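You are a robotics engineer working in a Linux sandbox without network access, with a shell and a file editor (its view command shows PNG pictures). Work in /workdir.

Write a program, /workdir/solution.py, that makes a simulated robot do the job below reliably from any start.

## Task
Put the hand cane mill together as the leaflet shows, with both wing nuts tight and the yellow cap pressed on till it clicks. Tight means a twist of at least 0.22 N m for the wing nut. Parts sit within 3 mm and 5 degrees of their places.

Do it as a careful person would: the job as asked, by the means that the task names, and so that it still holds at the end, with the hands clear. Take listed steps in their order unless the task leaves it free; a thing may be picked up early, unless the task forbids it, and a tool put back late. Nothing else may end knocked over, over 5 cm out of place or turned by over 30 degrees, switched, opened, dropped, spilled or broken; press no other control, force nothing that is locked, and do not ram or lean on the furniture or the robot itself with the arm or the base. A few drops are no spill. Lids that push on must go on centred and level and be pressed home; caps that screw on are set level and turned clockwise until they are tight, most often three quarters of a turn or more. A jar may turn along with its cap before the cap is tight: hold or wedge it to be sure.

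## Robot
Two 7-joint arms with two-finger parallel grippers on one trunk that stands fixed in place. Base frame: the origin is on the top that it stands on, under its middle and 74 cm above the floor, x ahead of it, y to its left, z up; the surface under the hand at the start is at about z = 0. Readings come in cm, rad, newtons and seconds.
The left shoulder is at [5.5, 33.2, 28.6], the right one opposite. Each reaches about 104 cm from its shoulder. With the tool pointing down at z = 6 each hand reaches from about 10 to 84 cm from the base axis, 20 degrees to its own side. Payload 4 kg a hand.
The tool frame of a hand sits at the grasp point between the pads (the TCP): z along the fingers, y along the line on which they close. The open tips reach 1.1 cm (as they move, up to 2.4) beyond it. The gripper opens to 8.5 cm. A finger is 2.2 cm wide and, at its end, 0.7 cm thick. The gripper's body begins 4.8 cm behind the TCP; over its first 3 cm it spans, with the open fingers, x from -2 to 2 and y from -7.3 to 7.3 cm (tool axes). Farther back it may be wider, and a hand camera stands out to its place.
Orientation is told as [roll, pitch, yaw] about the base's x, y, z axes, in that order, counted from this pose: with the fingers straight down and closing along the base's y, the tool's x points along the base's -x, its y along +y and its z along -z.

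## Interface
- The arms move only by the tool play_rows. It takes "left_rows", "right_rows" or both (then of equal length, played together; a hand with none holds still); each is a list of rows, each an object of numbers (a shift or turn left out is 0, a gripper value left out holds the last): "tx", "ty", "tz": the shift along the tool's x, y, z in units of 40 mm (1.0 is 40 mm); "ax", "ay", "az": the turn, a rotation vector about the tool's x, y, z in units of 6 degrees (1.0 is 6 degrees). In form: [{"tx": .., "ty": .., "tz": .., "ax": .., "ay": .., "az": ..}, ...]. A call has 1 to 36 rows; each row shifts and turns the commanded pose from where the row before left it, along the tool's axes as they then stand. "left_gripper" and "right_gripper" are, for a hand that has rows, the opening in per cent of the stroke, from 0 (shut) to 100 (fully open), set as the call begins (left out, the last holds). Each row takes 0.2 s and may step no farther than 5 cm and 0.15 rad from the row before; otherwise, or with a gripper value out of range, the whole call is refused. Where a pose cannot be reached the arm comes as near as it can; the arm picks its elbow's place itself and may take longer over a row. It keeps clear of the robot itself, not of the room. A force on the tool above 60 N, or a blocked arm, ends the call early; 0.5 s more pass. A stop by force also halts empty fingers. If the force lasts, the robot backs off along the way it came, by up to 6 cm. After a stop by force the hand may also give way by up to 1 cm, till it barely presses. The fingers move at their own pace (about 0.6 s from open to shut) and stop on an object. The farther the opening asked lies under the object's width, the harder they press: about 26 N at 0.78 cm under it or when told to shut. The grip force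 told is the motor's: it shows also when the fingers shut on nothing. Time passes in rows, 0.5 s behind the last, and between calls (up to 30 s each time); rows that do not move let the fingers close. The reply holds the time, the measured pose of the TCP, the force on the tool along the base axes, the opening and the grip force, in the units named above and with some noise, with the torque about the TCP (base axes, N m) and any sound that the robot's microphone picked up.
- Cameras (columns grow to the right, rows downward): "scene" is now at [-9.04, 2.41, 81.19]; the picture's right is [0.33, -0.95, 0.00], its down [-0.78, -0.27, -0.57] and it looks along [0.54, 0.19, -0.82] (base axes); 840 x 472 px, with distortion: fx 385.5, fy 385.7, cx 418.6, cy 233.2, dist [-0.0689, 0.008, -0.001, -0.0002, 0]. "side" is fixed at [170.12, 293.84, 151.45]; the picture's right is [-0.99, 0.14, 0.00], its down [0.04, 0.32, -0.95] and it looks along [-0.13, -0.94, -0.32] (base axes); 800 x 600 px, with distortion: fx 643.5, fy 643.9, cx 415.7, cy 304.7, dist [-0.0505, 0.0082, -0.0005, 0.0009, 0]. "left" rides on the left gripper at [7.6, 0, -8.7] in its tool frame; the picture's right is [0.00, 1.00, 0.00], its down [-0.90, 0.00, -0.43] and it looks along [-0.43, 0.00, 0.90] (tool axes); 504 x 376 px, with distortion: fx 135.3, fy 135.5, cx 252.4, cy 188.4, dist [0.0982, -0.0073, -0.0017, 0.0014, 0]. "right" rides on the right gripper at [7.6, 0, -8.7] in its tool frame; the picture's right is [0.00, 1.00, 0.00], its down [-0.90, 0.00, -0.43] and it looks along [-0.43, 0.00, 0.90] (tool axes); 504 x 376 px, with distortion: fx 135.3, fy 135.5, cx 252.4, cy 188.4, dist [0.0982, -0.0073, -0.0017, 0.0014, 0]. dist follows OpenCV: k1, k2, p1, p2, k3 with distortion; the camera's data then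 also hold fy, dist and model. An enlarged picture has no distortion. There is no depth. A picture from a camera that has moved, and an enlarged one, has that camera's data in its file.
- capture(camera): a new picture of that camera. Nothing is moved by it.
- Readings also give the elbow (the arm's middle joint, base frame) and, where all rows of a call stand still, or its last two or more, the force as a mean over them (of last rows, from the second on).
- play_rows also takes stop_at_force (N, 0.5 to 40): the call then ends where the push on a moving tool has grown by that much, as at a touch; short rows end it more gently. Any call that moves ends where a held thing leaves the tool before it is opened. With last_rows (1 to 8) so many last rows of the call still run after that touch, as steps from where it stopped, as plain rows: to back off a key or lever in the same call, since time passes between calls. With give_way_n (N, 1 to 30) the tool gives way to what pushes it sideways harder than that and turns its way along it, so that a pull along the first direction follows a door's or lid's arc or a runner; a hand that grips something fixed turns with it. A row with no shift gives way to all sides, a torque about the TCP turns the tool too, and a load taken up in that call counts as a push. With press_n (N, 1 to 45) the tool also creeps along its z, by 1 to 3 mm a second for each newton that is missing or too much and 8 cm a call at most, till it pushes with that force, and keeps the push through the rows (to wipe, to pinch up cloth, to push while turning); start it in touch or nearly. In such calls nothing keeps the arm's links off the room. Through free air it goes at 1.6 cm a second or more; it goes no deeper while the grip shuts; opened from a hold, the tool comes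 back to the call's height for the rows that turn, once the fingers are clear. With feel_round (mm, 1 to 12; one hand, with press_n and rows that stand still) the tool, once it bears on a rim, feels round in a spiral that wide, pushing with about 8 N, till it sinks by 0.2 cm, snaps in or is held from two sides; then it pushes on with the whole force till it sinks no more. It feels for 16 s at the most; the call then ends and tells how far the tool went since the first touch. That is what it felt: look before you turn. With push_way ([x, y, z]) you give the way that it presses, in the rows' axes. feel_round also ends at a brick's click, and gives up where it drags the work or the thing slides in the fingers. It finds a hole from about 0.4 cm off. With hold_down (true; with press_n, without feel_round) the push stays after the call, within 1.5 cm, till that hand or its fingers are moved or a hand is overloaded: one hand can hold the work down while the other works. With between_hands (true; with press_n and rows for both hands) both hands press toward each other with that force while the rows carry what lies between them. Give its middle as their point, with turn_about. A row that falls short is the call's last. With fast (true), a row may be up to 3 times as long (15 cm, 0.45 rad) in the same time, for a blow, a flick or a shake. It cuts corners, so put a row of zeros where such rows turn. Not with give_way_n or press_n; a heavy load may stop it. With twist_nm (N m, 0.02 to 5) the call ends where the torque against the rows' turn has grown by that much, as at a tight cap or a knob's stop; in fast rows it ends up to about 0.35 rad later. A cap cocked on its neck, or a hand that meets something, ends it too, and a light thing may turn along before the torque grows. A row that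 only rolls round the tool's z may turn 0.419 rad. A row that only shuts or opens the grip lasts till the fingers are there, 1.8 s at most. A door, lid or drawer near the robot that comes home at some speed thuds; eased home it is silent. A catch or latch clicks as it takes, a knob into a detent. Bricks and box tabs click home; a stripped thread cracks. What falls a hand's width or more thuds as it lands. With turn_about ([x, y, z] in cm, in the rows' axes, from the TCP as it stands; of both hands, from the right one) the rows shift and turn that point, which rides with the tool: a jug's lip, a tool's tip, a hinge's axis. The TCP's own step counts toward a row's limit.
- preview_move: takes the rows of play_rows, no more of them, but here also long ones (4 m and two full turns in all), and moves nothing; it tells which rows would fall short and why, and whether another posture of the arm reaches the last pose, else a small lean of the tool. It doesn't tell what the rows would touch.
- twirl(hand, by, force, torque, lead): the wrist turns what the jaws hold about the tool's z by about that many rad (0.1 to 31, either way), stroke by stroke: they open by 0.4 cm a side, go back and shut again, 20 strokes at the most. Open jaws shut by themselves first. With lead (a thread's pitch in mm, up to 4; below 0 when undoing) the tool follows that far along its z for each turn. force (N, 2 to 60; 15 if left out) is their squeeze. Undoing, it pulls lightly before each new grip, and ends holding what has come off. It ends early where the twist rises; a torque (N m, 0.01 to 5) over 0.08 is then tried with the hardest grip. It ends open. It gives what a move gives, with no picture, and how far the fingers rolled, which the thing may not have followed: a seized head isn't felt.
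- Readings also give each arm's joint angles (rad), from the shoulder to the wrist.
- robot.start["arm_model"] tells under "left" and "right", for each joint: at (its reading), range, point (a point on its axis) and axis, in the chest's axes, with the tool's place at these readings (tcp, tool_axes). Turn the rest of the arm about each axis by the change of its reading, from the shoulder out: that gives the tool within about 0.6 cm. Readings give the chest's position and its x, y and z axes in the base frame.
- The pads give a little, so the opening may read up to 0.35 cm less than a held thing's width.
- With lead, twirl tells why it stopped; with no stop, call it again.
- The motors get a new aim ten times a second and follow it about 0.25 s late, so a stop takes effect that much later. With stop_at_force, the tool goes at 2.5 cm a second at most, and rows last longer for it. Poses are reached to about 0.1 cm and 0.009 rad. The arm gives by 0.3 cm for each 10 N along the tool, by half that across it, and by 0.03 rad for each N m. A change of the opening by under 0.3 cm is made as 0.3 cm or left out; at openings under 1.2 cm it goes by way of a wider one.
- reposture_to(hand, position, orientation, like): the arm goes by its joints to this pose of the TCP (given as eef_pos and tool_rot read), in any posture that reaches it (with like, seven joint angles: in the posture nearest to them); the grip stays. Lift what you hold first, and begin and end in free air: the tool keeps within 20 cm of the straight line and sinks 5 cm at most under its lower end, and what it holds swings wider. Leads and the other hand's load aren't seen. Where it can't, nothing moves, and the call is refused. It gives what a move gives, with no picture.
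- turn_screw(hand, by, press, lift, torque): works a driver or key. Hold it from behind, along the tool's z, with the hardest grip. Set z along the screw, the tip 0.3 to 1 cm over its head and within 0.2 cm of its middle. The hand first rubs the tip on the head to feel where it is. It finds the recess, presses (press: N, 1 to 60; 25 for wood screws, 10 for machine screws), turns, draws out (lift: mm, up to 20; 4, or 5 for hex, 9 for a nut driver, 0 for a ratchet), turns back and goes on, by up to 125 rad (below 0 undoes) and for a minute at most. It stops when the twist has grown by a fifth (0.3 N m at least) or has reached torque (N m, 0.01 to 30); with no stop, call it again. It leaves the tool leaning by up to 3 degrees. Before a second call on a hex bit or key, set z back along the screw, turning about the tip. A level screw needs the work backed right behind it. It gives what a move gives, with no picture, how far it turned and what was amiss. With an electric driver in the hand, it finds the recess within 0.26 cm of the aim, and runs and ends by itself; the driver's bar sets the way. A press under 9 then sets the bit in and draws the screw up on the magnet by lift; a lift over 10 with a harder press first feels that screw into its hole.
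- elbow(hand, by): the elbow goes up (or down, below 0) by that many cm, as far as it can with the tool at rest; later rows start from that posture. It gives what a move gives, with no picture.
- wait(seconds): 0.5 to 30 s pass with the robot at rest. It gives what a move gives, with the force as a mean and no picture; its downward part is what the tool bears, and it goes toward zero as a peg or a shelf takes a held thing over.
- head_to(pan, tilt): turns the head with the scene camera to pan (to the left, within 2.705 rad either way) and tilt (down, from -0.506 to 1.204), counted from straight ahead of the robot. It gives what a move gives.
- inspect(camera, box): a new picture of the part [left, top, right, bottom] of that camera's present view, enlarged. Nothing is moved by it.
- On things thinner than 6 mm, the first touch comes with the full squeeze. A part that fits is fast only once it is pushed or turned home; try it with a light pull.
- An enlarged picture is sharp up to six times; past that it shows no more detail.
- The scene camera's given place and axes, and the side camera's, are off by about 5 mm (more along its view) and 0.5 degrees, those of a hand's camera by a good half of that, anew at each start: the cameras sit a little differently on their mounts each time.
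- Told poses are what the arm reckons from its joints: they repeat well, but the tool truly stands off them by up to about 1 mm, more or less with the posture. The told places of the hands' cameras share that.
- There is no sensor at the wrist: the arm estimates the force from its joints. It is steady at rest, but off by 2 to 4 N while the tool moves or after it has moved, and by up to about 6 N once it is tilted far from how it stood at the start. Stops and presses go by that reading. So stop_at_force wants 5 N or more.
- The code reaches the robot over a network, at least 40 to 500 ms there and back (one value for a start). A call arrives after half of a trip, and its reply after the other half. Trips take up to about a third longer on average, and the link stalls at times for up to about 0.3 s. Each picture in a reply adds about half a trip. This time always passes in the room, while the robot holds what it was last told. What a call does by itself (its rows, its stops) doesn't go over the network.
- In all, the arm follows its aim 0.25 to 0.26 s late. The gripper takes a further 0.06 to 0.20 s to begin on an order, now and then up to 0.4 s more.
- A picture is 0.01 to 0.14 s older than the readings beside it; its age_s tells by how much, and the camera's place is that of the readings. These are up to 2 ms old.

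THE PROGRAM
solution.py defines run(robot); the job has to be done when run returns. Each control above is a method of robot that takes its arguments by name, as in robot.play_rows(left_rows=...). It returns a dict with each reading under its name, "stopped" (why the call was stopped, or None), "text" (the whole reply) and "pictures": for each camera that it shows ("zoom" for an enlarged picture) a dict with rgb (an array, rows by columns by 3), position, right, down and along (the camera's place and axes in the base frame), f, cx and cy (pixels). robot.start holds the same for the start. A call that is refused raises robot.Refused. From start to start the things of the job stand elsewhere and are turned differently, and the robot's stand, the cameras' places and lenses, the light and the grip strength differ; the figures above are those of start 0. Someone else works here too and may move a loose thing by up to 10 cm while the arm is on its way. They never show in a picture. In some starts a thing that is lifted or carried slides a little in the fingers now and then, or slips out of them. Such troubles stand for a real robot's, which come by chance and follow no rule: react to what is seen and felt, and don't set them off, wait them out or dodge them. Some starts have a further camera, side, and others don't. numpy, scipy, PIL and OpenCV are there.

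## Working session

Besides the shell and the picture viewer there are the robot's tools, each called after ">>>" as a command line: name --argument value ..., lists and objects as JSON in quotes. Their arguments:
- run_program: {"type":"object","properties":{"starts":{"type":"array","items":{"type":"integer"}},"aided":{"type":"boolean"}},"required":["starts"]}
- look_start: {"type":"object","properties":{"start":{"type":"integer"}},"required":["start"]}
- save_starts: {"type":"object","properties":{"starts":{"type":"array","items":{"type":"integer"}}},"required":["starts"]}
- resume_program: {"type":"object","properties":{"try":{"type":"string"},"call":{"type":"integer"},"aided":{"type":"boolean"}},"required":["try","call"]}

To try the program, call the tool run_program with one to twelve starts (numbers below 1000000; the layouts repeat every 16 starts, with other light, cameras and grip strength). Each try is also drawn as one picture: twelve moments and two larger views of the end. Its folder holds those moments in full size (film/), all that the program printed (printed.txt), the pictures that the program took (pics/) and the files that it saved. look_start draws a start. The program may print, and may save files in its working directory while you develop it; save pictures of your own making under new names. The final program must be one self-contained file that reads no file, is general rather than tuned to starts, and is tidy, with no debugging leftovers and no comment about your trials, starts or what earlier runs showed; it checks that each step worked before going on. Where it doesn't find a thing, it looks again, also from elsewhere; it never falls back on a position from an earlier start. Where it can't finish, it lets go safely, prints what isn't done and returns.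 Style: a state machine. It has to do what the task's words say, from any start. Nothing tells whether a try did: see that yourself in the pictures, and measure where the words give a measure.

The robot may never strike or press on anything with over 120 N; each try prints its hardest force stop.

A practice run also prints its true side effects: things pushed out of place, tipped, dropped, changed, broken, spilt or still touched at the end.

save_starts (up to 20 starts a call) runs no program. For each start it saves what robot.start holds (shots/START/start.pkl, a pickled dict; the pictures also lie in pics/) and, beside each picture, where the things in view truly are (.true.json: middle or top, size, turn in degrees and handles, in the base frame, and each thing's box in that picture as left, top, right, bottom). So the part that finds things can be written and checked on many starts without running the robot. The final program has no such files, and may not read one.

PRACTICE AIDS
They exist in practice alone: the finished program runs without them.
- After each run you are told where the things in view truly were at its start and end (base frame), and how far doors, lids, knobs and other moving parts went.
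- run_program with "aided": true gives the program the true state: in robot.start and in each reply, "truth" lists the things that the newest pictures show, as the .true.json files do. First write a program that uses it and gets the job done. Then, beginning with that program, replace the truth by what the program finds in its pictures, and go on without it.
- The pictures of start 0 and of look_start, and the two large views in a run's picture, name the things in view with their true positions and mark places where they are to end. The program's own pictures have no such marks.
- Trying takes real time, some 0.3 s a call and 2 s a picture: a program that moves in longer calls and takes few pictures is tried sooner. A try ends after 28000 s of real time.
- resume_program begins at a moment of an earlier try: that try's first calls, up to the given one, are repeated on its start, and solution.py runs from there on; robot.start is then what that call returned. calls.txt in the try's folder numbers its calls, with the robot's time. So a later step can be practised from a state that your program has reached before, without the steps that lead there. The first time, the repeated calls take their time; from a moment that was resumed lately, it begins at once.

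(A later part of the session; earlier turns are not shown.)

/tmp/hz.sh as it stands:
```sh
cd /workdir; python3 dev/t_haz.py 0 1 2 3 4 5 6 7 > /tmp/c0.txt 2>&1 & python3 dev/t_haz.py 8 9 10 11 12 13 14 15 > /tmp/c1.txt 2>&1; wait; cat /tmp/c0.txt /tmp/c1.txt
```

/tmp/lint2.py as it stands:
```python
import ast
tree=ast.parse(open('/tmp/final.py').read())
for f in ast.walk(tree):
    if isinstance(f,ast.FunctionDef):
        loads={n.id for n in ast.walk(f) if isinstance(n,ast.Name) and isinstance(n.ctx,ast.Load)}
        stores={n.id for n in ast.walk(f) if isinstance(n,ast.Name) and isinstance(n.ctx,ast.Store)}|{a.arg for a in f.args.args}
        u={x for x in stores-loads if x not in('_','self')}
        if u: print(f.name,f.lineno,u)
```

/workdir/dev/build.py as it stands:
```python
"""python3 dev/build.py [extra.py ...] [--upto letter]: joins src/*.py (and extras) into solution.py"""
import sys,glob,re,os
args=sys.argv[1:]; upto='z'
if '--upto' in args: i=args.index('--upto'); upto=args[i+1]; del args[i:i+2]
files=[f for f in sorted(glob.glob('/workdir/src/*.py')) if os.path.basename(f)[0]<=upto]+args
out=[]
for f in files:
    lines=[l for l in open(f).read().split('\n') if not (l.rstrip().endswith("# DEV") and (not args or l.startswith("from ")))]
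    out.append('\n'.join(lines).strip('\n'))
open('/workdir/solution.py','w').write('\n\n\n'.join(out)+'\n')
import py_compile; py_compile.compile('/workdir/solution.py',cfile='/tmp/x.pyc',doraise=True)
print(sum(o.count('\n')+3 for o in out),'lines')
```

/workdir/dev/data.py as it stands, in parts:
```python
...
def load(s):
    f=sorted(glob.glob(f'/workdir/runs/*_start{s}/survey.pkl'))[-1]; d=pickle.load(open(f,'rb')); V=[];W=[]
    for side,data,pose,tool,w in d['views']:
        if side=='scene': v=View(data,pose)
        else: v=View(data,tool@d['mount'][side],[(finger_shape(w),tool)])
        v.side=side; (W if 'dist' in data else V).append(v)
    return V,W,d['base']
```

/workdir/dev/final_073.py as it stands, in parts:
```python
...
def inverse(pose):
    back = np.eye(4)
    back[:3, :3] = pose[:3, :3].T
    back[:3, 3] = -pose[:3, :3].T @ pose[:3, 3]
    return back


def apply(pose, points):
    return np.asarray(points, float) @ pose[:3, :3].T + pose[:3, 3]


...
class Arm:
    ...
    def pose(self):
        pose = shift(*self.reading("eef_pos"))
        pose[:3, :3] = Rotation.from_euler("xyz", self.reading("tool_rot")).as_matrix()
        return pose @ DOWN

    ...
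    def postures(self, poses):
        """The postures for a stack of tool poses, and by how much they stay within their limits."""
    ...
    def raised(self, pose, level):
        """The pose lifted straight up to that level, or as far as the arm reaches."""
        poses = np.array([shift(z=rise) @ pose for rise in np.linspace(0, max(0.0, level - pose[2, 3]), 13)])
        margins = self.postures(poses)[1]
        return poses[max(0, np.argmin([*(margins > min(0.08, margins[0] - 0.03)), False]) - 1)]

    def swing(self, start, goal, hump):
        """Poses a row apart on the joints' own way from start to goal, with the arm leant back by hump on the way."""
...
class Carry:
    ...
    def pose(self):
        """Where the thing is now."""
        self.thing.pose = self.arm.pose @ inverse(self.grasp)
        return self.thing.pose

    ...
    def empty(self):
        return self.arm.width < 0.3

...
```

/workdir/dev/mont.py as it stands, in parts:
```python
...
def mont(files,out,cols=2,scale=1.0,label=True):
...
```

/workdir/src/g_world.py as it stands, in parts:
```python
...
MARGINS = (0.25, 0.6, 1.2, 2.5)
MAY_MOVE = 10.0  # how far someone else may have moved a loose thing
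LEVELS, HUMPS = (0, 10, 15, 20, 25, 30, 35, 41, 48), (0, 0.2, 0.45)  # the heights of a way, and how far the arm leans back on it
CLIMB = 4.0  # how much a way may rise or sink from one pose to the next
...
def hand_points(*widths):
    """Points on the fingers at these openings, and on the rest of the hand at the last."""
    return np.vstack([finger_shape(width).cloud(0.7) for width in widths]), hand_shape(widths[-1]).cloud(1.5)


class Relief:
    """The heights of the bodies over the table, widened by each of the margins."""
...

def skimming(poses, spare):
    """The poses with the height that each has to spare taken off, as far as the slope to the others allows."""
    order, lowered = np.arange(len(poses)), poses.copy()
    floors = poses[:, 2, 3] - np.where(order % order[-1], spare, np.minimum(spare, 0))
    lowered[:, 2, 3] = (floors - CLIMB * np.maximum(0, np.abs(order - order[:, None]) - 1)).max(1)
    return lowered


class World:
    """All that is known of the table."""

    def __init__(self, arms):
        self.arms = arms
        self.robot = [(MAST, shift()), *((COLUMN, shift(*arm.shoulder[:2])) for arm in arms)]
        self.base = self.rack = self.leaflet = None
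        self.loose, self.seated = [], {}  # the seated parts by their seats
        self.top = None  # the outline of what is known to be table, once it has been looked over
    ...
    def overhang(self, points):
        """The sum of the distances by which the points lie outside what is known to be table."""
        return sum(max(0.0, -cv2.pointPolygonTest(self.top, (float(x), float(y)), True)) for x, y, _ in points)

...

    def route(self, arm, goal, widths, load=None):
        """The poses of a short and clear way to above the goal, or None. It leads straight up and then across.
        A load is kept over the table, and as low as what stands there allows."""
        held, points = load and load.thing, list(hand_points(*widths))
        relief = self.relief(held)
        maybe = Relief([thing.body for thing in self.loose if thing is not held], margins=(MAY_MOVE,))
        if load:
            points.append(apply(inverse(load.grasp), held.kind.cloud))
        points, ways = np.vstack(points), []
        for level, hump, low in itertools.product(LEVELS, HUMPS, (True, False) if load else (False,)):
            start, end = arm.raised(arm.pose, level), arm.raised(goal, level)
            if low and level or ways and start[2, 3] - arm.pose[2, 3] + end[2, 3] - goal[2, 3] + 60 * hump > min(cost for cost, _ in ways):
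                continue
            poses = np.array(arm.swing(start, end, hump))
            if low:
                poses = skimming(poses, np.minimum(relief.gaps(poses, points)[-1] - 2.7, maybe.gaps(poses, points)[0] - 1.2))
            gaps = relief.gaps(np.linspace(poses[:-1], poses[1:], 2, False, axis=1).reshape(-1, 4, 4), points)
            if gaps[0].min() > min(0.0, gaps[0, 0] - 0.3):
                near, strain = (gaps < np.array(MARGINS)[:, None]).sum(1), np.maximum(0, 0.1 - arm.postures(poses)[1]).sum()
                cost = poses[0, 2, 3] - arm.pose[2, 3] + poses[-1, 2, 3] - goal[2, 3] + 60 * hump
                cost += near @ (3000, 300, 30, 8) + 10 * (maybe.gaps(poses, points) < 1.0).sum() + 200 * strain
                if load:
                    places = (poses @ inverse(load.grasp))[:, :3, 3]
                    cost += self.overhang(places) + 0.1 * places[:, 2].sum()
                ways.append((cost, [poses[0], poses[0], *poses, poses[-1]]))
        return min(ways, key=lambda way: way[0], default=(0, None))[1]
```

```bash
cd /workdir; grep -n "RACK" src/c_shapes.py src/e_kinds.py | head; cat > /tmp/ed.py <<'EOF'
import re
p='/workdir/src/g_world.py'; s=open(p).read()
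a=s.index('def skimming('); b=s.index('class World:')
s=s[:a]+'''def skimming(poses, spare):
    """The poses with the height that each has to spare taken off, as far as the slope between them allows. The ends don't sink."""
    order, lowered = np.arange(len(poses)), poses.copy()
    floors = poses[:, 2, 3] - spare
    floors[[0, -1]] = np.maximum(floors, poses[:, 2, 3])[[0, -1]]
    lowered[:, 2, 3] = (floors - CLIMB * np.maximum(0, np.abs(order - order[:, None]) - 1)).max(1)
    return lowered


'''+s[b:]
a=s.index('    def route(')
s=s[:a]+'''    def route(self, arm, goal, widths, load=None):
        """The poses of a short and clear way to above the goal, or None. It leads straight up and then across.
        A load is kept over the table, and as low as what stands there allows."""
        held = load and load.thing
        points = np.vstack([*hand_points(*widths), *([apply(inverse(load.grasp), held.kind.cloud)] if load else [])])
        relief = self.relief(held)
        maybe = Relief([thing.body for thing in (self.rack, *self.loose) if thing and thing is not held], margins=(MAY_MOVE,))

        def detour(poses, hump):
            return poses[0][2, 3] - arm.pose[2, 3] + poses[-1][2, 3] - goal[2, 3] + 60 * hump

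        def risk(poses):
            gaps = relief.gaps(np.linspace(poses[:-1], poses[1:], 2, False, axis=1).reshape(-1, 4, 4), points)
            if gaps[0].min() <= min(0.0, gaps[0, 0] - 0.3):
                return np.inf
            near, strain = (gaps < np.array(MARGINS)[:, None]).sum(1), np.maximum(0, 0.1 - arm.postures(poses)[1]).sum()
            places = (poses @ inverse(load.grasp))[:, :3, 3] if load else np.empty((0, 3))
            falling = self.overhang(places) + 0.1 * places[:, 2].sum()
            return near @ (3000, 300, 30, 8) + 10 * (maybe.gaps(poses, points) < HEADROOM).sum() + 200 * strain + falling

        least, way = np.inf, None
        for level, hump in itertools.product(LEVELS, HUMPS):
            ends = arm.raised(arm.pose, level), arm.raised(goal, level)
            swings = [np.array(arm.swing(*ends, hump))] if detour(ends, hump) < least else []
            if swings and load and not level:
                spare = np.minimum(relief.gaps(swings[0], points)[-1] - MARGINS[-1], maybe.gaps(swings[0], points)[0] - HEADROOM)
                swings.append(skimming(swings[0], spare - 0.2))
            for poses in swings:
                if (cost := detour(poses, hump) + risk(poses)) < least:
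                    least, way = cost, [poses[0], poses[0], *poses, poses[-1]]
        return way
'''
s=s.replace('''MAY_MOVE = 10.0  # how far someone else may have moved a loose thing
''','''MAY_MOVE, HEADROOM = 10.0, 1.0  # how far someone else may have moved a loose thing, and the room kept over all that area
''')
open(p,'w').write(s)
EOF
cp src/g_world.py /tmp/g_world_pre.py; python3 /tmp/ed.py; bash /tmp/hz.sh; awk '{ if (length($0)>m) m=length($0)} END {print m}' src/g_world.py dev/final_073.py
```

```text
src/c_shapes.py:15:RACK_TOP, RACK_HOLES = 2.7, (-8.5, 0.0, 8.5)
src/c_shapes.py:99:    shape = Shape().box((-12, 12), (-4, 4), (0, RACK_TOP))
src/c_shapes.py:100:    for x in RACK_HOLES:
src/c_shapes.py:101:        shape.outline(ring(0.73, RACK_TOP, x=x), UP)
src/e_kinds.py:106:RACK = Kind("rack", 1, rack_shape(), "brown", (0, 0, 2.5), 4.0, [(UPRIGHT, PI)])
179 rows 4114 height 12.4 hazard 175.8 | close .6:0 1.2:0 2.5:7 strained 0 maybe-rows 0 time 0.1 descent 3.8 []
183 rows 3928 height 11.8 hazard 140.3 | close .6:0 1.2:0 2.5:3 strained 0 maybe-rows 0 time 0.1 descent 3.6 []
140
```

```bash
cd /workdir; python3 dev/build.py; cp solution.py /tmp/final.py; python3 /tmp/lint2.py; python3 /tmp/lint.py | grep -v "unused local"; cp solution.py dev/final_076.py; rm -rf /tmp/src_076; cp -r src /tmp/src_076; python3 dev/t_route.py 0 5 10 2>&1 | tail -8; ls
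```

```text
2182 lines
undefined set()
unused globals {'run'}
unread attrs set()
triple blanks []
0 25 
5 24 NOWAY to gear15
10 22 
dev
pics
runs
shots
solution.py
src
start0
```

```bash
cd /workdir; cat dev/t_route.py; cp src/g_world.py /tmp/g_new.py; cp /tmp/src_073/g_world.py src/g_world.py; python3 dev/build.py >/dev/null; python3 dev/t_route.py 5; cp /tmp/g_new.py src/g_world.py; python3 dev/build.py; cmp solution.py dev/final_076.py
```

```text
# every planned leg of the layouts, with its routes: prints FAILs, missing ways and close ways
exec(open('/workdir/dev/t_plan.py').read().split("if __name__")[0])
import types
def put(arm,pose):
    R=arm.link.readings; s=arm.side
    R[s+'_eef_pos']=pose[:3,3]; R[s+'_tool_rot']=Rotation.from_matrix((pose@DOWN)[:3,:3]).as_euler('xyz'); R[s+'_joint angles']=[0]*6+[arm.sign*arm.postures(pose)[0][5]]
def way(W,arm,goal,w,load,out,what):
    r=W.route(arm,goal,[w,w],load and types.SimpleNamespace(thing=load,grasp=inverse(load.pose)@arm.pose))
    if r is None: out.append('NOWAY '+what)
    else:
        g=W.relief(load).gaps(r[1:-1],np.vstack(hand_points(w))).min(1); m=arm.postures(np.array(r))[1].min()
        if g[1]<0.3 or m<-0.02: out.append(f'close {what} {fmt(g)} m{m:.2f}')
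    put(arm,goal)
for s in map(int,sys.argv[1:]):
    W=world(s); job=Job.__new__(Job); job.world=W; job.early=0; out=[]; n=0; legs=0; last=None
    park=lambda a:a.over(1.0 if a.sign>0 else -0.8,30,46)
    for a in W.arms: put(a,park(a))
    while len(W.seated)<len(SEATS):
        cost,leg,th=job.best_step(); seat=job.seat; legs+=1
        if not np.isfinite(cost) or legs>45: out.append(seat.kind.name+' FAIL'); break
        if last and last is not leg.arm: way(W,last,park(last),4.0,None,out,'park')
        last=arm=leg.arm; tag=f'{th.kind.name[:4]}{len(W.seated)}'
        way(W,arm,Fitter.clear_above(None,th,th.pose@leg.grasp,leg.hold),leg.hold.opening,None,out,'to '+tag)
        if not leg.dragged:
            th.pose=shift(z=3)@th.pose; put(arm,th.pose@leg.grasp)
            way(W,arm,shift(z=(seat.gates[0]+2 if leg.rest is None else 3))@leg.end@leg.grasp,leg.hold.width,th,out,'with '+tag)
        th.pose=leg.end; put(arm,Fitter.clear_above(None,th,th.pose@leg.grasp,leg.hold))
        if leg.rest is not None: th.rest=leg.rest; continue
        W.loose.remove(th); W.seated[seat]=th
    print(s,legs,'; '.join(out),flush=True)
5 24 NOWAY to gear15
2182 lines
```

>>> run_program --starts '[131,132,133,134,135,136]'

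```text
start 131: the program ran to its end; ended at 1422 s after 628 calls; force stops 0; side effects: none; picture: runs/076_start131/film.png
truly, at the start (base frame, cm): flanged bush middle [48.0, 12.2, 1.3], turned -68.0 degrees; flanged bush middle [41.2, 7.6, 1.3], turned 126.0 degrees; flanged bush middle [46.1, -23.0, 1.3], turned -33.0 degrees; flanged bush middle [16.3, 1.9, 1.3], turned -48.0 degrees; flanged bush middle [50.1, -15.8, 1.3], turned -103.0 degrees; flanged bush middle [15.5, -26.1, 1.3], turned -96.0 degrees; short-shaft roller middle [35.8, -9.9, 7.7], turned -76.0 degrees; gear middle [41.4, 54.7, 1.2], turned -180.0 degrees; long-shaft roller middle [16.2, 18.1, 9.4], turned 100.0 degrees; gear middle [32.8, 65.2, 1.2], turned -100.0 degrees; short-shaft roller middle [46.8, -6.9, 7.7], turned -102.0 degrees; gear middle [16.1, 27.6, 1.2], turned -172.0 degrees; bearing plate middle [42.6, 35.2, 0.7], turned 88.0 degrees; crank middle [18.9, 40.0, 3.9], turned -67.0 degrees; cane guide middle [30.8, 57.7, 4.5], turned -1.0 degrees; wing nut middle [21.7, 71.1, 0.7], turned 38.0 degrees
truly, at the end (base frame, cm): flanged bush middle [30.0, 24.9, 4.6], turned 53.0 degrees; flanged bush middle [30.1, 19.5, 15.6], turned 6.0 degrees; flanged bush middle [30.1, 19.6, 4.6], turned 56.0 degrees; flanged bush middle [30.0, 30.5, 4.6], turned -124.0 degrees; flanged bush middle [30.0, 25.0, 15.6], turned 114.0 degrees; flanged bush middle [30.0, 30.5, 15.6], turned -67.0 degrees; short-shaft roller middle [30.1, 30.5, 11.5], turned -30.0 degrees; gear middle [30.1, 19.6, 18.0], turned 29.0 degrees; long-shaft roller middle [29.9, 25.0, 13.2], turned 91.0 degrees; gear middle [30.0, 25.0, 18.0], turned -141.0 degrees; short-shaft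 roller middle [30.1, 19.6, 11.5], turned -83.0 degrees; gear middle [30.0, 30.5, 18.0], turned -30.0 degrees; bearing plate middle [30.0, 25.0, 14.9], turned -90.0 degrees; crank middle [29.9, 30.7, 22.9], turned 91.0 degrees; cane guide middle [34.5, 22.2, 7.7], turned -90.0 degrees; wing nut middle [30.0, 12.5, 16.8], turned 65.0 degrees
The mill is put together.

start 132: the program ran to its end; ended at 1499 s after 620 calls; force stops 0; side effects: none; picture: runs/076_start132/film.png
truly, at the start (base frame, cm): flanged bush middle [60.8, -3.6, 1.3], turned 84.0 degrees; flanged bush middle [31.2, 11.9, 1.3], turned 48.0 degrees; flanged bush middle [46.4, -20.6, 1.3], turned 160.0 degrees; flanged bush middle [47.3, -7.0, 1.3], turned -171.0 degrees; flanged bush middle [53.6, -4.0, 1.3], turned -99.0 degrees; flanged bush middle [58.6, -11.1, 1.3], turned -158.0 degrees; short-shaft roller middle [37.4, -23.2, 2.6], turned 72.0 degrees; gear middle [24.9, 39.1, 1.2], turned -91.0 degrees; long-shaft roller middle [38.2, 7.3, 9.4], turned 168.0 degrees; gear middle [42.3, 67.4, 1.2], turned 88.0 degrees; short-shaft roller middle [53.8, 4.6, 7.7], turned -151.0 degrees; gear middle [29.4, 53.5, 1.2], turned 156.0 degrees; bearing plate middle [57.7, 30.3, 0.7], turned 88.0 degrees; crank middle [26.4, 69.6, 3.9], turned 53.0 degrees; cane guide middle [51.1, 64.9, 4.5], turned 104.0 degrees; wing nut middle [41.0, 56.0, 0.7], turned -173.0 degrees
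truly, at the end (base frame, cm): flanged bush middle [40.1, 30.5, 4.6], turned 55.0 degrees; flanged bush middle [40.0, 30.5, 15.6], turned -128.0 degrees; flanged bush middle [40.0, 19.5, 4.6], turned 149.0 degrees; flanged bush middle [40.1, 24.9, 15.6], turned -156.0 degrees; flanged bush middle [40.0, 24.9, 4.6], turned -114.0 degrees; short-shaft roller middle [40.1, 30.5, 11.5], turned -120.0 degrees; gear middle [40.1, 30.5, 18.0], turned -66.0 degrees; long-shaft roller middle [40.1, 24.9, 13.2], turned -143.0 degrees; gear middle [40.1, 24.9, 18.0], turned -78.0 degrees; short-shaft roller middle [40.1, 19.5, 11.5], turned -61.0 degrees; gear middle [40.1, 19.5, 18.0], turned -6.0 degrees; bearing plate middle [40.0, 24.9, 14.9], turned 90.0 degrees; crank middle [39.5, 30.5, 22.9], turned 96.0 degrees; cane guide middle [44.5, 22.3, 7.7], turned -90.0 degrees; wing nut middle [40.0, 12.5, 16.8], turned -113.0 degrees; wing nut middle [40.0, 37.5, 16.8], turned -84.0 degrees
Setback: the wing nut has turned in the fingers
Setback: the wing nut lies another way
The mill is put together.

start 133: the program ran to its end; ended at 1768 s after 728 calls; force stops 0; side effects: none; picture: runs/076_start133/film.png
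truly, at the start (base frame, cm): flanged bush middle [61.4, -5.0, 1.3], turned 93.0 degrees; flanged bush middle [31.0, 21.1, 1.3], turned -146.0 degrees; flanged bush middle [62.8, 28.7, 1.3], turned -120.0 degrees; flanged bush middle [48.5, 5.2, 1.3], turned -77.0 degrees; flanged bush middle [50.4, 22.5, 1.3], turned 51.0 degrees; flanged bush middle [57.7, 5.4, 1.3], turned -141.0 degrees; short-shaft roller middle [45.5, -29.6, 2.6], turned 7.0 degrees; gear middle [43.7, 45.3, 1.2], turned 43.0 degrees; long-shaft roller middle [25.2, 7.4, 9.4], turned 86.0 degrees; gear middle [31.8, 34.8, 1.2], turned -89.0 degrees; short-shaft roller middle [54.5, -10.1, 7.7], turned -21.0 degrees; gear middle [53.9, 74.1, 1.2], turned -67.0 degrees; bearing plate middle [56.5, 25.0, 0.7], turned 90.0 degrees; crank middle [36.8, 65.0, 3.9], turned 111.0 degrees; cane guide middle [47.2, 56.0, 4.5], turned -154.0 degrees; wing nut middle [32.9, 76.9, 0.7], turned -106.0 degrees
truly, at the end (base frame, cm): flanged bush middle [40.0, 30.5, 4.6], turned -13.0 degrees; flanged bush middle [40.0, 19.5, 15.6], turned -53.0 degrees; flanged bush middle [40.1, 19.5, 4.6], turned -169.0 degrees; flanged bush middle [40.1, 24.9, 4.6], turned -23.0 degrees; flanged bush middle [40.1, 24.9, 15.6], turned 116.0 degrees; flanged bush middle [40.0, 30.5, 15.6], turned 143.0 degrees; short-shaft roller middle [40.0, 30.6, 11.5], turned 179.0 degrees; gear middle [40.0, 19.4, 18.0], turned -126.0 degrees; long-shaft roller middle [40.1, 24.9, 13.2], turned -150.0 degrees; gear middle [40.0, 30.5, 18.0], turned -126.0 degrees; short-shaft roller middle [40.1, 19.5, 11.5], turned -2.0 degrees; gear middle [40.2, 24.9, 18.0], turned -21.0 degrees; bearing plate middle [40.0, 25.0, 14.9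], turned 90.0 degrees; crank middle [40.1, 30.5, 22.9], turned 90.0 degrees; cane guide middle [44.5, 22.3, 7.7], turned -90.0 degrees; wing nut middle [40.0, 37.5, 16.8], turned -87.0 degrees
Setback: the gear could not be reached
Setback: the left arm was stopped in row 5 (left hand): the held thing left the tool; the commanded pose is now the measured one
Setback: the wing nut is not in the fingers
Setback: the wing nut does not lift freely
Setback: the wing nut does not lift freely
Setback: the wing nut lies another way
Setback: the right arm was stopped in row 36 (right hand): the held thing left the tool; the commanded pose is now the measured one
The mill is put together.

start 134: the program ran to its end; ended at 1341 s after 568 calls; force stops 0; side effects: none; picture: runs/076_start134/film.png
truly, at the start (base frame, cm): flanged bush middle [26.7, 2.0, 1.3], turned -22.0 degrees; flanged bush middle [10.1, 14.0, 1.3], turned -170.0 degrees; flanged bush middle [31.7, -7.2, 1.3], turned -145.0 degrees; flanged bush middle [31.5, -15.6, 1.3], turned 44.0 degrees; flanged bush middle [40.1, -4.6, 1.3], turned -161.0 degrees; flanged bush middle [25.2, -11.1, 1.3], turned -140.0 degrees; short-shaft roller middle [5.9, -19.9, 7.7], turned -90.0 degrees; gear middle [27.6, 44.9, 1.2], turned -73.0 degrees; long-shaft roller middle [34.4, 3.3, 9.4], turned -119.0 degrees; gear middle [41.1, 52.2, 1.2], turned -157.0 degrees; short-shaft roller middle [22.1, -26.2, 7.7], turned -106.0 degrees; gear middle [16.0, 48.9, 1.2], turned -100.0 degrees; bearing plate middle [33.8, 23.0, 0.7], turned 91.0 degrees; crank middle [9.7, 57.2, 3.9], turned 180.0 degrees; cane guide middle [17.1, 75.9, 4.5], turned 58.0 degrees; wing nut middle [30.6, 79.4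, 0.7], turned 5.0 degrees
truly, at the end (base frame, cm): flanged bush middle [20.0, 30.5, 15.6], turned -7.0 degrees; flanged bush middle [20.1, 24.9, 4.6], turned -158.0 degrees; flanged bush middle [20.1, 24.8, 15.6], turned 112.0 degrees; flanged bush middle [20.1, 30.6, 4.6], turned 156.0 degrees; short-shaft roller middle [20.0, 30.5, 11.5], turned -108.0 degrees; gear middle [20.1, 19.4, 18.0], turned -174.0 degrees; long-shaft roller middle [20.1, 24.8, 13.2], turned 153.0 degrees; gear middle [20.1, 24.8, 18.0], turned 160.0 degrees; short-shaft roller middle [20.1, 19.4, 11.5], turned -165.0 degrees; gear middle [20.0, 30.5, 18.0], turned -162.0 degrees; bearing plate middle [20.0, 24.9, 14.9], turned 90.0 degrees; crank middle [19.9, 30.5, 22.9], turned 93.0 degrees; cane guide middle [24.5, 22.3, 7.7], turned -90.0 degrees; wing nut middle [20.0, 12.5, 16.9], turned 75.0 degrees; wing nut middle [20.0, 37.5, 16.8], turned 94.0 degrees; shaft cap middle [20.1, 24.8, 22.6], turned 1.0 degrees
The mill is put together.

start 135: the program ran to its end; ended at 1407 s after 630 calls; force stops 0; side effects: none; picture: runs/076_start135/film.png
truly, at the start (base frame, cm): flanged bush middle [39.8, 5.1, 1.3], turned 81.0 degrees; flanged bush middle [39.1, -2.1, 1.3], turned -174.0 degrees; flanged bush middle [50.9, -10.4, 1.3], turned -167.0 degrees; flanged bush middle [18.2, 11.8, 1.3], turned -176.0 degrees; flanged bush middle [45.4, 14.0, 1.3], turned -89.0 degrees; flanged bush middle [8.2, 8.7, 1.3], turned -26.0 degrees; short-shaft roller middle [47.9, 5.2, 7.7], turned -144.0 degrees; gear middle [20.6, 26.4, 1.2], turned -95.0 degrees; long-shaft roller middle [41.1, -8.8, 9.4], turned 83.0 degrees; gear middle [40.2,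 55.9, 1.2], turned 179.0 degrees; short-shaft roller middle [35.4, -20.3, 7.7], turned -88.0 degrees; gear middle [26.9, 43.9, 1.2], turned -58.0 degrees; bearing plate middle [45.8, 34.8, 0.7], turned 68.0 degrees; crank middle [44.8, 72.9, 3.9], turned 72.0 degrees; cane guide middle [29.3, 69.1, 4.5], turned -78.0 degrees; wing nut middle [33.5, 79.3, 0.7], turned 24.0 degrees
truly, at the end (base frame, cm): flanged bush middle [30.0, 25.0, 15.6], turned -21.0 degrees; flanged bush middle [30.1, 30.5, 4.6], turned -17.0 degrees; flanged bush middle [30.0, 25.0, 4.6], turned -175.0 degrees; flanged bush middle [30.1, 19.5, 15.6], turned 157.0 degrees; flanged bush middle [30.1, 19.5, 4.6], turned -44.0 degrees; flanged bush middle [30.1, 30.5, 15.6], turned 22.0 degrees; short-shaft roller middle [30.1, 19.6, 11.5], turned -45.0 degrees; gear middle [30.0, 25.0, 18.0], turned 161.0 degrees; long-shaft roller middle [30.0, 25.0, 13.2], turned 154.0 degrees; gear middle [30.1, 19.6, 18.0], turned 126.0 degrees; short-shaft roller middle [30.1, 30.5, 11.5], turned -82.0 degrees; gear middle [30.1, 30.5, 18.0], turned -90.0 degrees; bearing plate middle [30.0, 25.0, 14.9], turned -90.0 degrees; crank middle [29.6, 30.7, 22.9], turned 94.0 degrees; cane guide middle [34.5, 22.3, 7.7], turned 90.0 degrees; wing nut middle [30.0, 37.5, 16.8], turned -85.0 degrees
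Setback: the bush is not in the fingers
The mill is put together.

start 136: the program ran to its end; ended at 1514 s after 640 calls; force stops 0; side effects: none; picture: runs/076_start136/film.png
truly, at the start (base frame, cm): flanged bush middle [44.2, 8.4, 1.3], turned 131.0 degrees; flanged bush middle [57.0, 6.7, 1.3], turned -16.0 degrees; flanged bush middle [44.0, -18.4, 1.3], turned -79.0 degrees; flanged bush middle [19.7, 21.2, 1.3], turned -118.0 degrees; flanged bush middle [57.4, -26.0, 1.3], turned -153.0 degrees; flanged bush middle [34.1, -30.0, 1.3], turned 95.0 degrees; short-shaft roller middle [30.5, 13.1, 2.6], turned 6.0 degrees; gear middle [45.9, 59.8, 1.2], turned 82.0 degrees; long-shaft roller middle [28.1, 26.0, 9.4], turned -109.0 degrees; gear middle [15.6, 34.4, 1.2], turned -93.0 degrees; short-shaft roller middle [50.7, -7.9, 7.7], turned 138.0 degrees; gear middle [37.0, 62.0, 1.2], turned 42.0 degrees; bearing plate middle [54.4, 25.0, 0.7], turned 92.0 degrees; crank middle [60.7, 70.3, 3.9], turned -104.0 degrees; cane guide middle [34.9, 53.9, 4.5], turned 98.0 degrees; wing nut middle [57.1, 43.3, 0.7], turned -28.0 degrees
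truly, at the end (base frame, cm): flanged bush middle [40.1, 30.6, 15.6], turned -65.0 degrees; flanged bush middle [40.0, 24.9, 4.6], turned 18.0 degrees; flanged bush middle [40.0, 19.4, 4.6], turned 147.0 degrees; flanged bush middle [39.9, 25.0, 15.6], turned -156.0 degrees; flanged bush middle [40.1, 30.6, 4.6], turned 6.0 degrees; short-shaft roller middle [40.1, 30.6, 11.5], turned -62.0 degrees; gear middle [40.0, 19.5, 18.0], turned 6.0 degrees; long-shaft roller middle [40.0, 25.0, 13.2], turned -26.0 degrees; gear middle [40.1, 30.6, 18.0], turned 66.0 degrees; short-shaft roller middle [40.0, 19.5, 11.5], turned -121.0 degrees; gear middle [39.9, 25.1, 18.0], turned -142.0 degrees; bearing plate middle [40.0, 25.0, 14.9], turned -90.0 degrees; crank middle [39.4, 30.8, 22.8], turned 94.0 degrees; cane guide middle [44.5, 22.2, 7.7], turned 89.0 degrees; wing nut middle [40.0, 37.5, 16.8], turned -85.0 degrees; wing nut middle [40.0, 12.5, 16.8], turned -94.0 degrees
The mill is put together.
```

```bash
cd /workdir; ls runs/076_start133 runs/076_start133/film | head -40; ls runs/076_start133/pics | tail -8; cat dev/mont.py; cat dev/calls.py; tail -5 runs/076_start133/calls.txt
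```

```text
runs/076_start133:
calls.txt
film
film.png
pics
printed.txt
solution.py

runs/076_start133/film:
00_0s.png
01_34s.png
02_122s.png
03_181s.png
04_270s.png
05_424s.png
06_587s.png
07_901s.png
08_1053s.png
09_1235s.png
10_1525s.png
11_1768s.png
762_zoom.json
762_zoom.png
766_zoom.json
766_zoom.png
769_zoom.json
769_zoom.png
785_zoom.json
785_zoom.png
import sys
from PIL import Image, ImageDraw
def mont(files,out,cols=2,scale=1.0,label=True):
    ims=[Image.open(f).convert('RGB') for f in files]
    ims=[i.resize((int(i.width*scale),int(i.height*scale)),Image.LANCZOS) if scale!=1 else i for i in ims]
    w=max(i.width for i in ims); h=max(i.height for i in ims)
    M=Image.new('RGB',(w*cols,h*((len(ims)+cols-1)//cols)))
    for k,i in enumerate(ims):
        if label: ImageDraw.Draw(i).text((3,3),files[k].split('/')[-1],fill=(0,255,255))
        M.paste(i,((k%cols)*w,(k//cols)*h))
    M.save(out)
if __name__=='__main__':
    mont(sys.argv[4:],sys.argv[1],int(sys.argv[2]),float(sys.argv[3]))
# calls.py try: the calls with pictures, and the camera's place
import json,glob,os,sys
d=f'/workdir/runs/{sys.argv[1]}'; L=[l.split() for l in open(d+'/calls.txt')]
pics=[p for p in sorted(glob.glob(d+'/pics/*_*.json'),key=lambda p:int(os.path.basename(p).split('_')[0])) if not os.path.basename(p).startswith('000')]
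a,b=(int(x) for x in sys.argv[2:4]) if len(sys.argv)>2 else (0,9999)
print(' '.join(f"{c[0]}/{os.path.basename(p).split('_')[0]}({','.join(str(round(x)) for x in json.load(open(p))['position'])})" for c,p in zip([l for l in L if l[3] in('inspect','capture')],pics) if a<=int(c[0])<=b))
724 1759.5 s play_rows
725 1760.9 s play_rows
726 1761.1 s inspect
727 1766.8 s play_rows
728 1768.2 s play_rows
```

View /workdir/runs/076_start133/film.png

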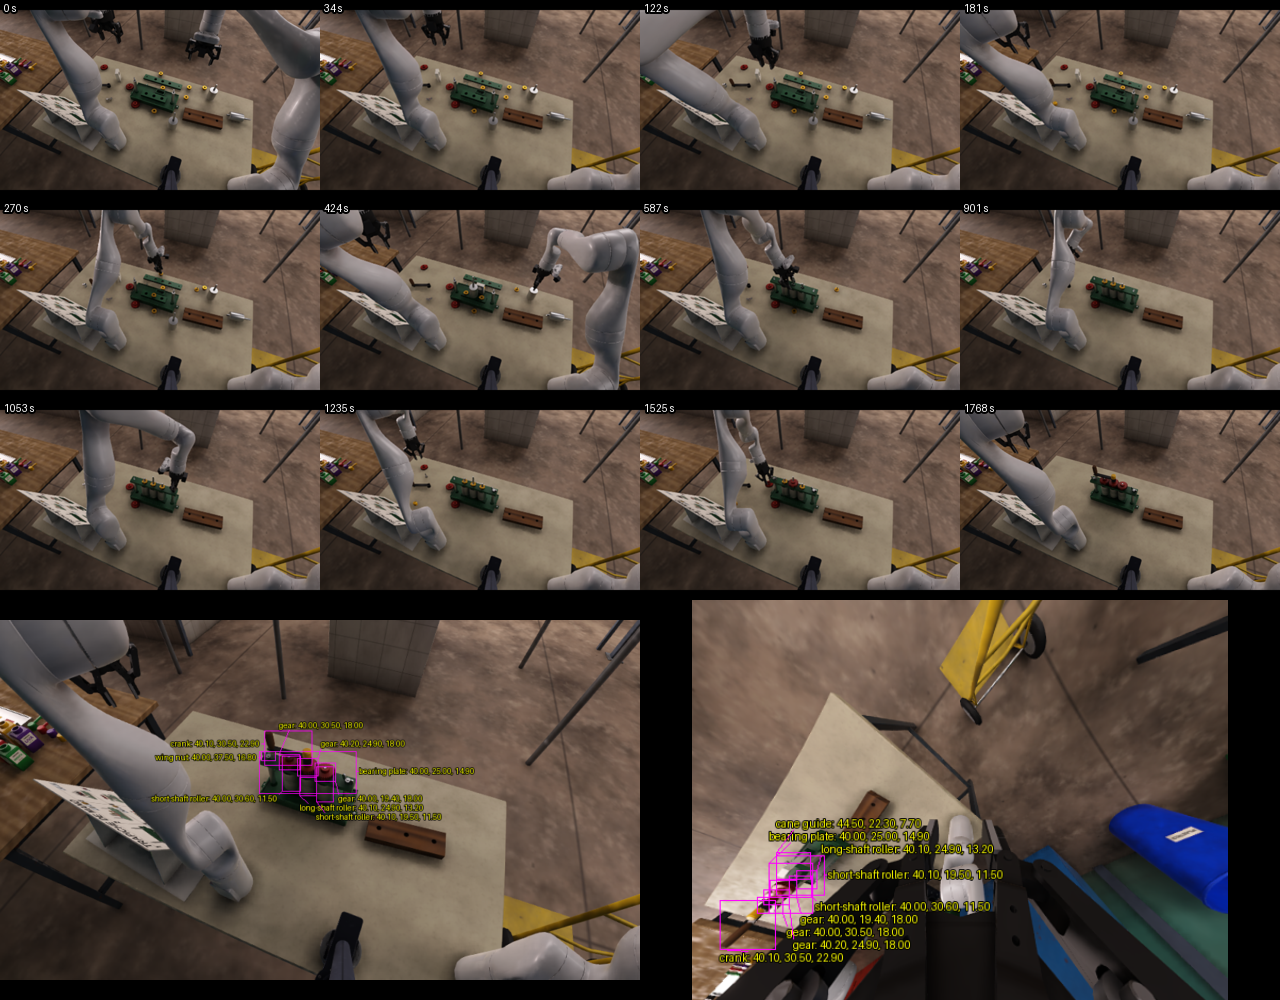

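```bash
cd /workdir; cat > dev/last.sh <<'EOF'
#!/bin/bash
# last.sh RUN...: the last hand-camera picture of each try
F=""; for d in "$@"; do f=$(ls $d/pics/*_zoom.png | awk -F/ '{split($NF,a,"_"); print a[1]+0, $0}' | sort -n | tail -1 | cut -d' ' -f2); n=/tmp/last_$(basename $d).png; cp $f $n; F="$F $n"; done
python3 /workdir/dev/mont.py /tmp/last.png 3 0.8 $F
EOF
chmod +x dev/last.sh; dev/last.sh runs/076_*; python3 dev/calls.py 076_start133 0 9999 | fold -w 220; cat runs/076_start133/printed.txt
```

```text
5/007(-9,3,81) 8/010(26,72,47) 9/011(26,72,47) 12/016(51,71,47) 15/019(32,51,47) 18/023(51,47,47) 19/024(51,47,47) 22/028(52,24,47) 25/032(52,2,47) 28/035(26,1,47) 31/039(27,-22,47) 36/046(51,-19,47) 37/047(51,-19,47) 40
/051(28,24,47) 45/057(29,77,47) 48/061(38,33,47) 51/064(36,24,47) 54/068(35,45,47) 60/076(34,36,17) 68/086(38,36,47) 73/092(45,7,47) 76/096(48,-3,15) 80/100(48,-3,16) 83/104(44,18,19) 88/109(44,18,18) 93/116(50,-2,12) 97
/120(50,-2,12) 102/126(57,5,47) 105/129(47,29,47) 108/133(64,25,17) 112/137(64,25,18) 115/140(38,16,21) 120/146(38,16,20) 123/150(67,4,12) 127/154(67,4,12) 130/157(47,23,16) 138/166(47,23,15) 141/170(54,59,21) 145/174(54
,59,18) 148/177(44,30,21) 154/184(45,30,25) 158/188(18,7,31) 162/193(18,7,27) 165/196(38,18,32) 173/205(40,18,35) 178/210(52,-18,28) 182/215(52,-17,28) 185/218(40,11,32) 192/226(42,12,32) 195/229(45,-26,20) 199/234(45,-2
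6,18) 202/237(46,-8,9) 208/243(46,-8,16) 213/249(43,-5,29) 217/253(42,-5,28) 220/256(39,24,32) 227/264(40,23,32) 230/267(49,42,47) 233/270(57,22,16) 237/275(57,22,16) 240/278(40,22,38) 245/283(40,22,31) 252/290(40,23,28)
 256/295(40,23,30) 259/298(61,23,12) 263/302(61,23,12) 266/306(45,34,34) 270/310(45,34,26) 278/318(45,34,26) 283/324(23,21,15) 287/328(23,21,16) 290/331(42,12,34) 293/334(42,12,29) 299/341(42,12,27) 303/345(42,12,29) 308
/350(53,-11,8) 312/354(52,-11,7) 315/358(57,0,17) 320/363(57,0,18) 324/367(52,-5,18) 328/371(52,-5,17) 331/374(43,42,27) 334/378(43,42,22) 340/384(43,42,22) 343/387(40,61,6) 350/395(30,53,47) 353/398(2,67,47) 356/401(41,
60,7) 366/411(55,58,8) 369/415(25,62,47) 372/418(64,39,47) 375/421(50,55,7) 385/431(55,58,7) 388/435(54,60,6) 392/439(54,60,5) 396/443(54,55,17) 404/451(54,55,18) 407/454(58,63,15) 411/459(58,63,14) 414/462(40,20,30) 486
/537(46,18,31) 489/541(22,80,11) 493/545(22,80,11) 496/548(49,45,11) 501/553(49,45,11) 504/556(50,44,6) 508/560(50,44,6) 511/563(51,62,15) 516/568(51,62,16) 519/572(52,72,15) 523/576(52,72,14) 526/579(37,44,30) 600/656(4
2,45,31) 603/659(56,67,15) 607/663(53,66,15) 610/666(40,17,37) 615/671(40,17,31) 618/674(49,54,12) 622/679(49,54,12) 625/682(39,9,31) 630/687(39,9,28) 636/693(21,34,12) 640/697(21,35,12) 647/704(55,13,47) 650/708(26,1,47
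) 653/711(49,3,12) 657/715(49,3,12) 660/718(41,41,31) 665/723(41,41,28) 668/726(35,69,20) 672/730(35,69,15) 675/733(40,35,36) 680/738(40,35,32) 685/743(40,34,40) 688/747(33,63,12) 692/751(33,63,11) 695/754(57,39,12) 700/
759(57,39,12) 703/762(54,56,15) 707/766(54,56,14) 710/769(40,17,36) 726/785(40,18,38)
Setback: the gear could not be reached
Setback: the left arm was stopped in row 5 (left hand): the held thing left the tool; the commanded pose is now the measured one
Setback: the wing nut is not in the fingers
Setback: the wing nut does not lift freely
Setback: the wing nut does not lift freely
Setback: the wing nut lies another way
Setback: the right arm was stopped in row 36 (right hand): the held thing left the tool; the commanded pose is now the measured one
The mill is put together.
```

View /tmp/last.png

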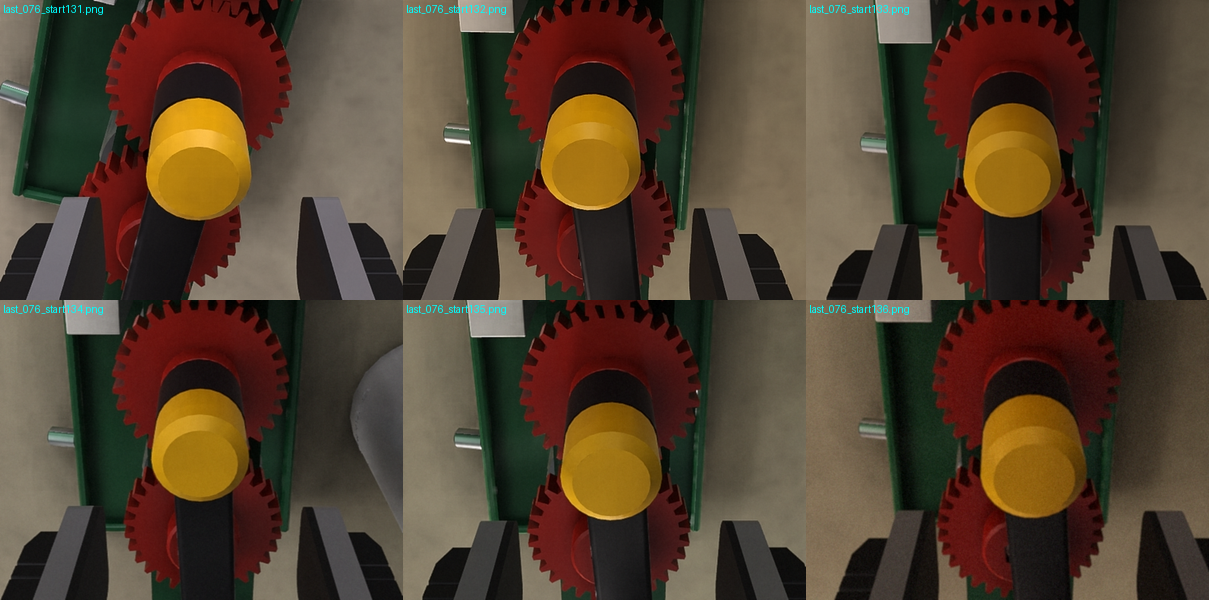

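```bash
cd /workdir/runs/076_start133/pics; python3 /workdir/dev/mont.py /tmp/m.png 4 0.62 068_zoom.png 076_zoom.png 086_zoom.png 387_zoom.png 395_zoom.png 401_zoom.png 411_zoom.png 415_zoom.png 421_zoom.png 431_zoom.png 435_zoom.png 439_zoom.png 443_zoom.png 451_zoom.png 454_zoom.png 459_zoom.png; sed -n '54,70p;343,400p' ../calls.txt | awk '{printf "%s:%s:%s ", $1,$2,$4}'
```

```text
54:134.5:inspect 55:142.8:play_rows 56:144.2:play_rows 57:153.2:play_rows 58:154.4:play_rows 59:158.1:play_rows 60:158.3:inspect 61:161.3:play_rows 62:162.5:play_rows 63:170.7:play_rows 64:171.8:play_rows 65:173.2:play_rows 66:176.1:play_rows 67:177.5:play_rows 68:177.7:inspect 69:181.1:play_rows 70:182.5:play_rows 343:797.3:inspect 344:800.3:play_rows 345:802.0:play_rows 346:803.8:play_rows 347:804.7:play_rows 348:808.2:play_rows 349:809.6:play_rows 350:809.8:inspect 351:813.6:play_rows 352:815.0:play_rows 353:815.3:inspect 354:823.0:play_rows 355:825.9:play_rows 356:826.1:inspect 357:829.0:play_rows 358:830.7:play_rows 359:831.7:play_rows 360:832.6:play_rows 361:836.8:play_rows 362:840.2:play_rows 363:843.6:play_rows 364:845.4:play_rows 365:846.9:play_rows 366:847.1:inspect 367:852.3:play_rows 368:853.6:play_rows 369:853.9:inspect 370:858.1:play_rows 371:859.5:play_rows 372:859.7:inspect 373:867.2:play_rows 374:872.2:play_rows 375:872.4:inspect 376:875.3:play_rows 377:876.9:play_rows 378:877.9:play_rows 379:878.9:play_rows 380:881.5:play_rows 381:885.0:play_rows 382:887.9:play_rows 383:889.2:play_rows 384:890.8:play_rows 385:891.0:inspect 386:900.9:play_rows 387:905.9:play_rows 388:906.1:inspect 389:909.0:play_rows 390:910.3:play_rows 391:912.6:play_rows 392:912.9:inspect 393:919.1:play_rows 394:921.3:elbow 395:922.7:play_rows 396:922.9:inspect 397:925.0:play_rows 398:925.9:play_rows 399:926.9:play_rows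 400:927.8:play_rows 
```

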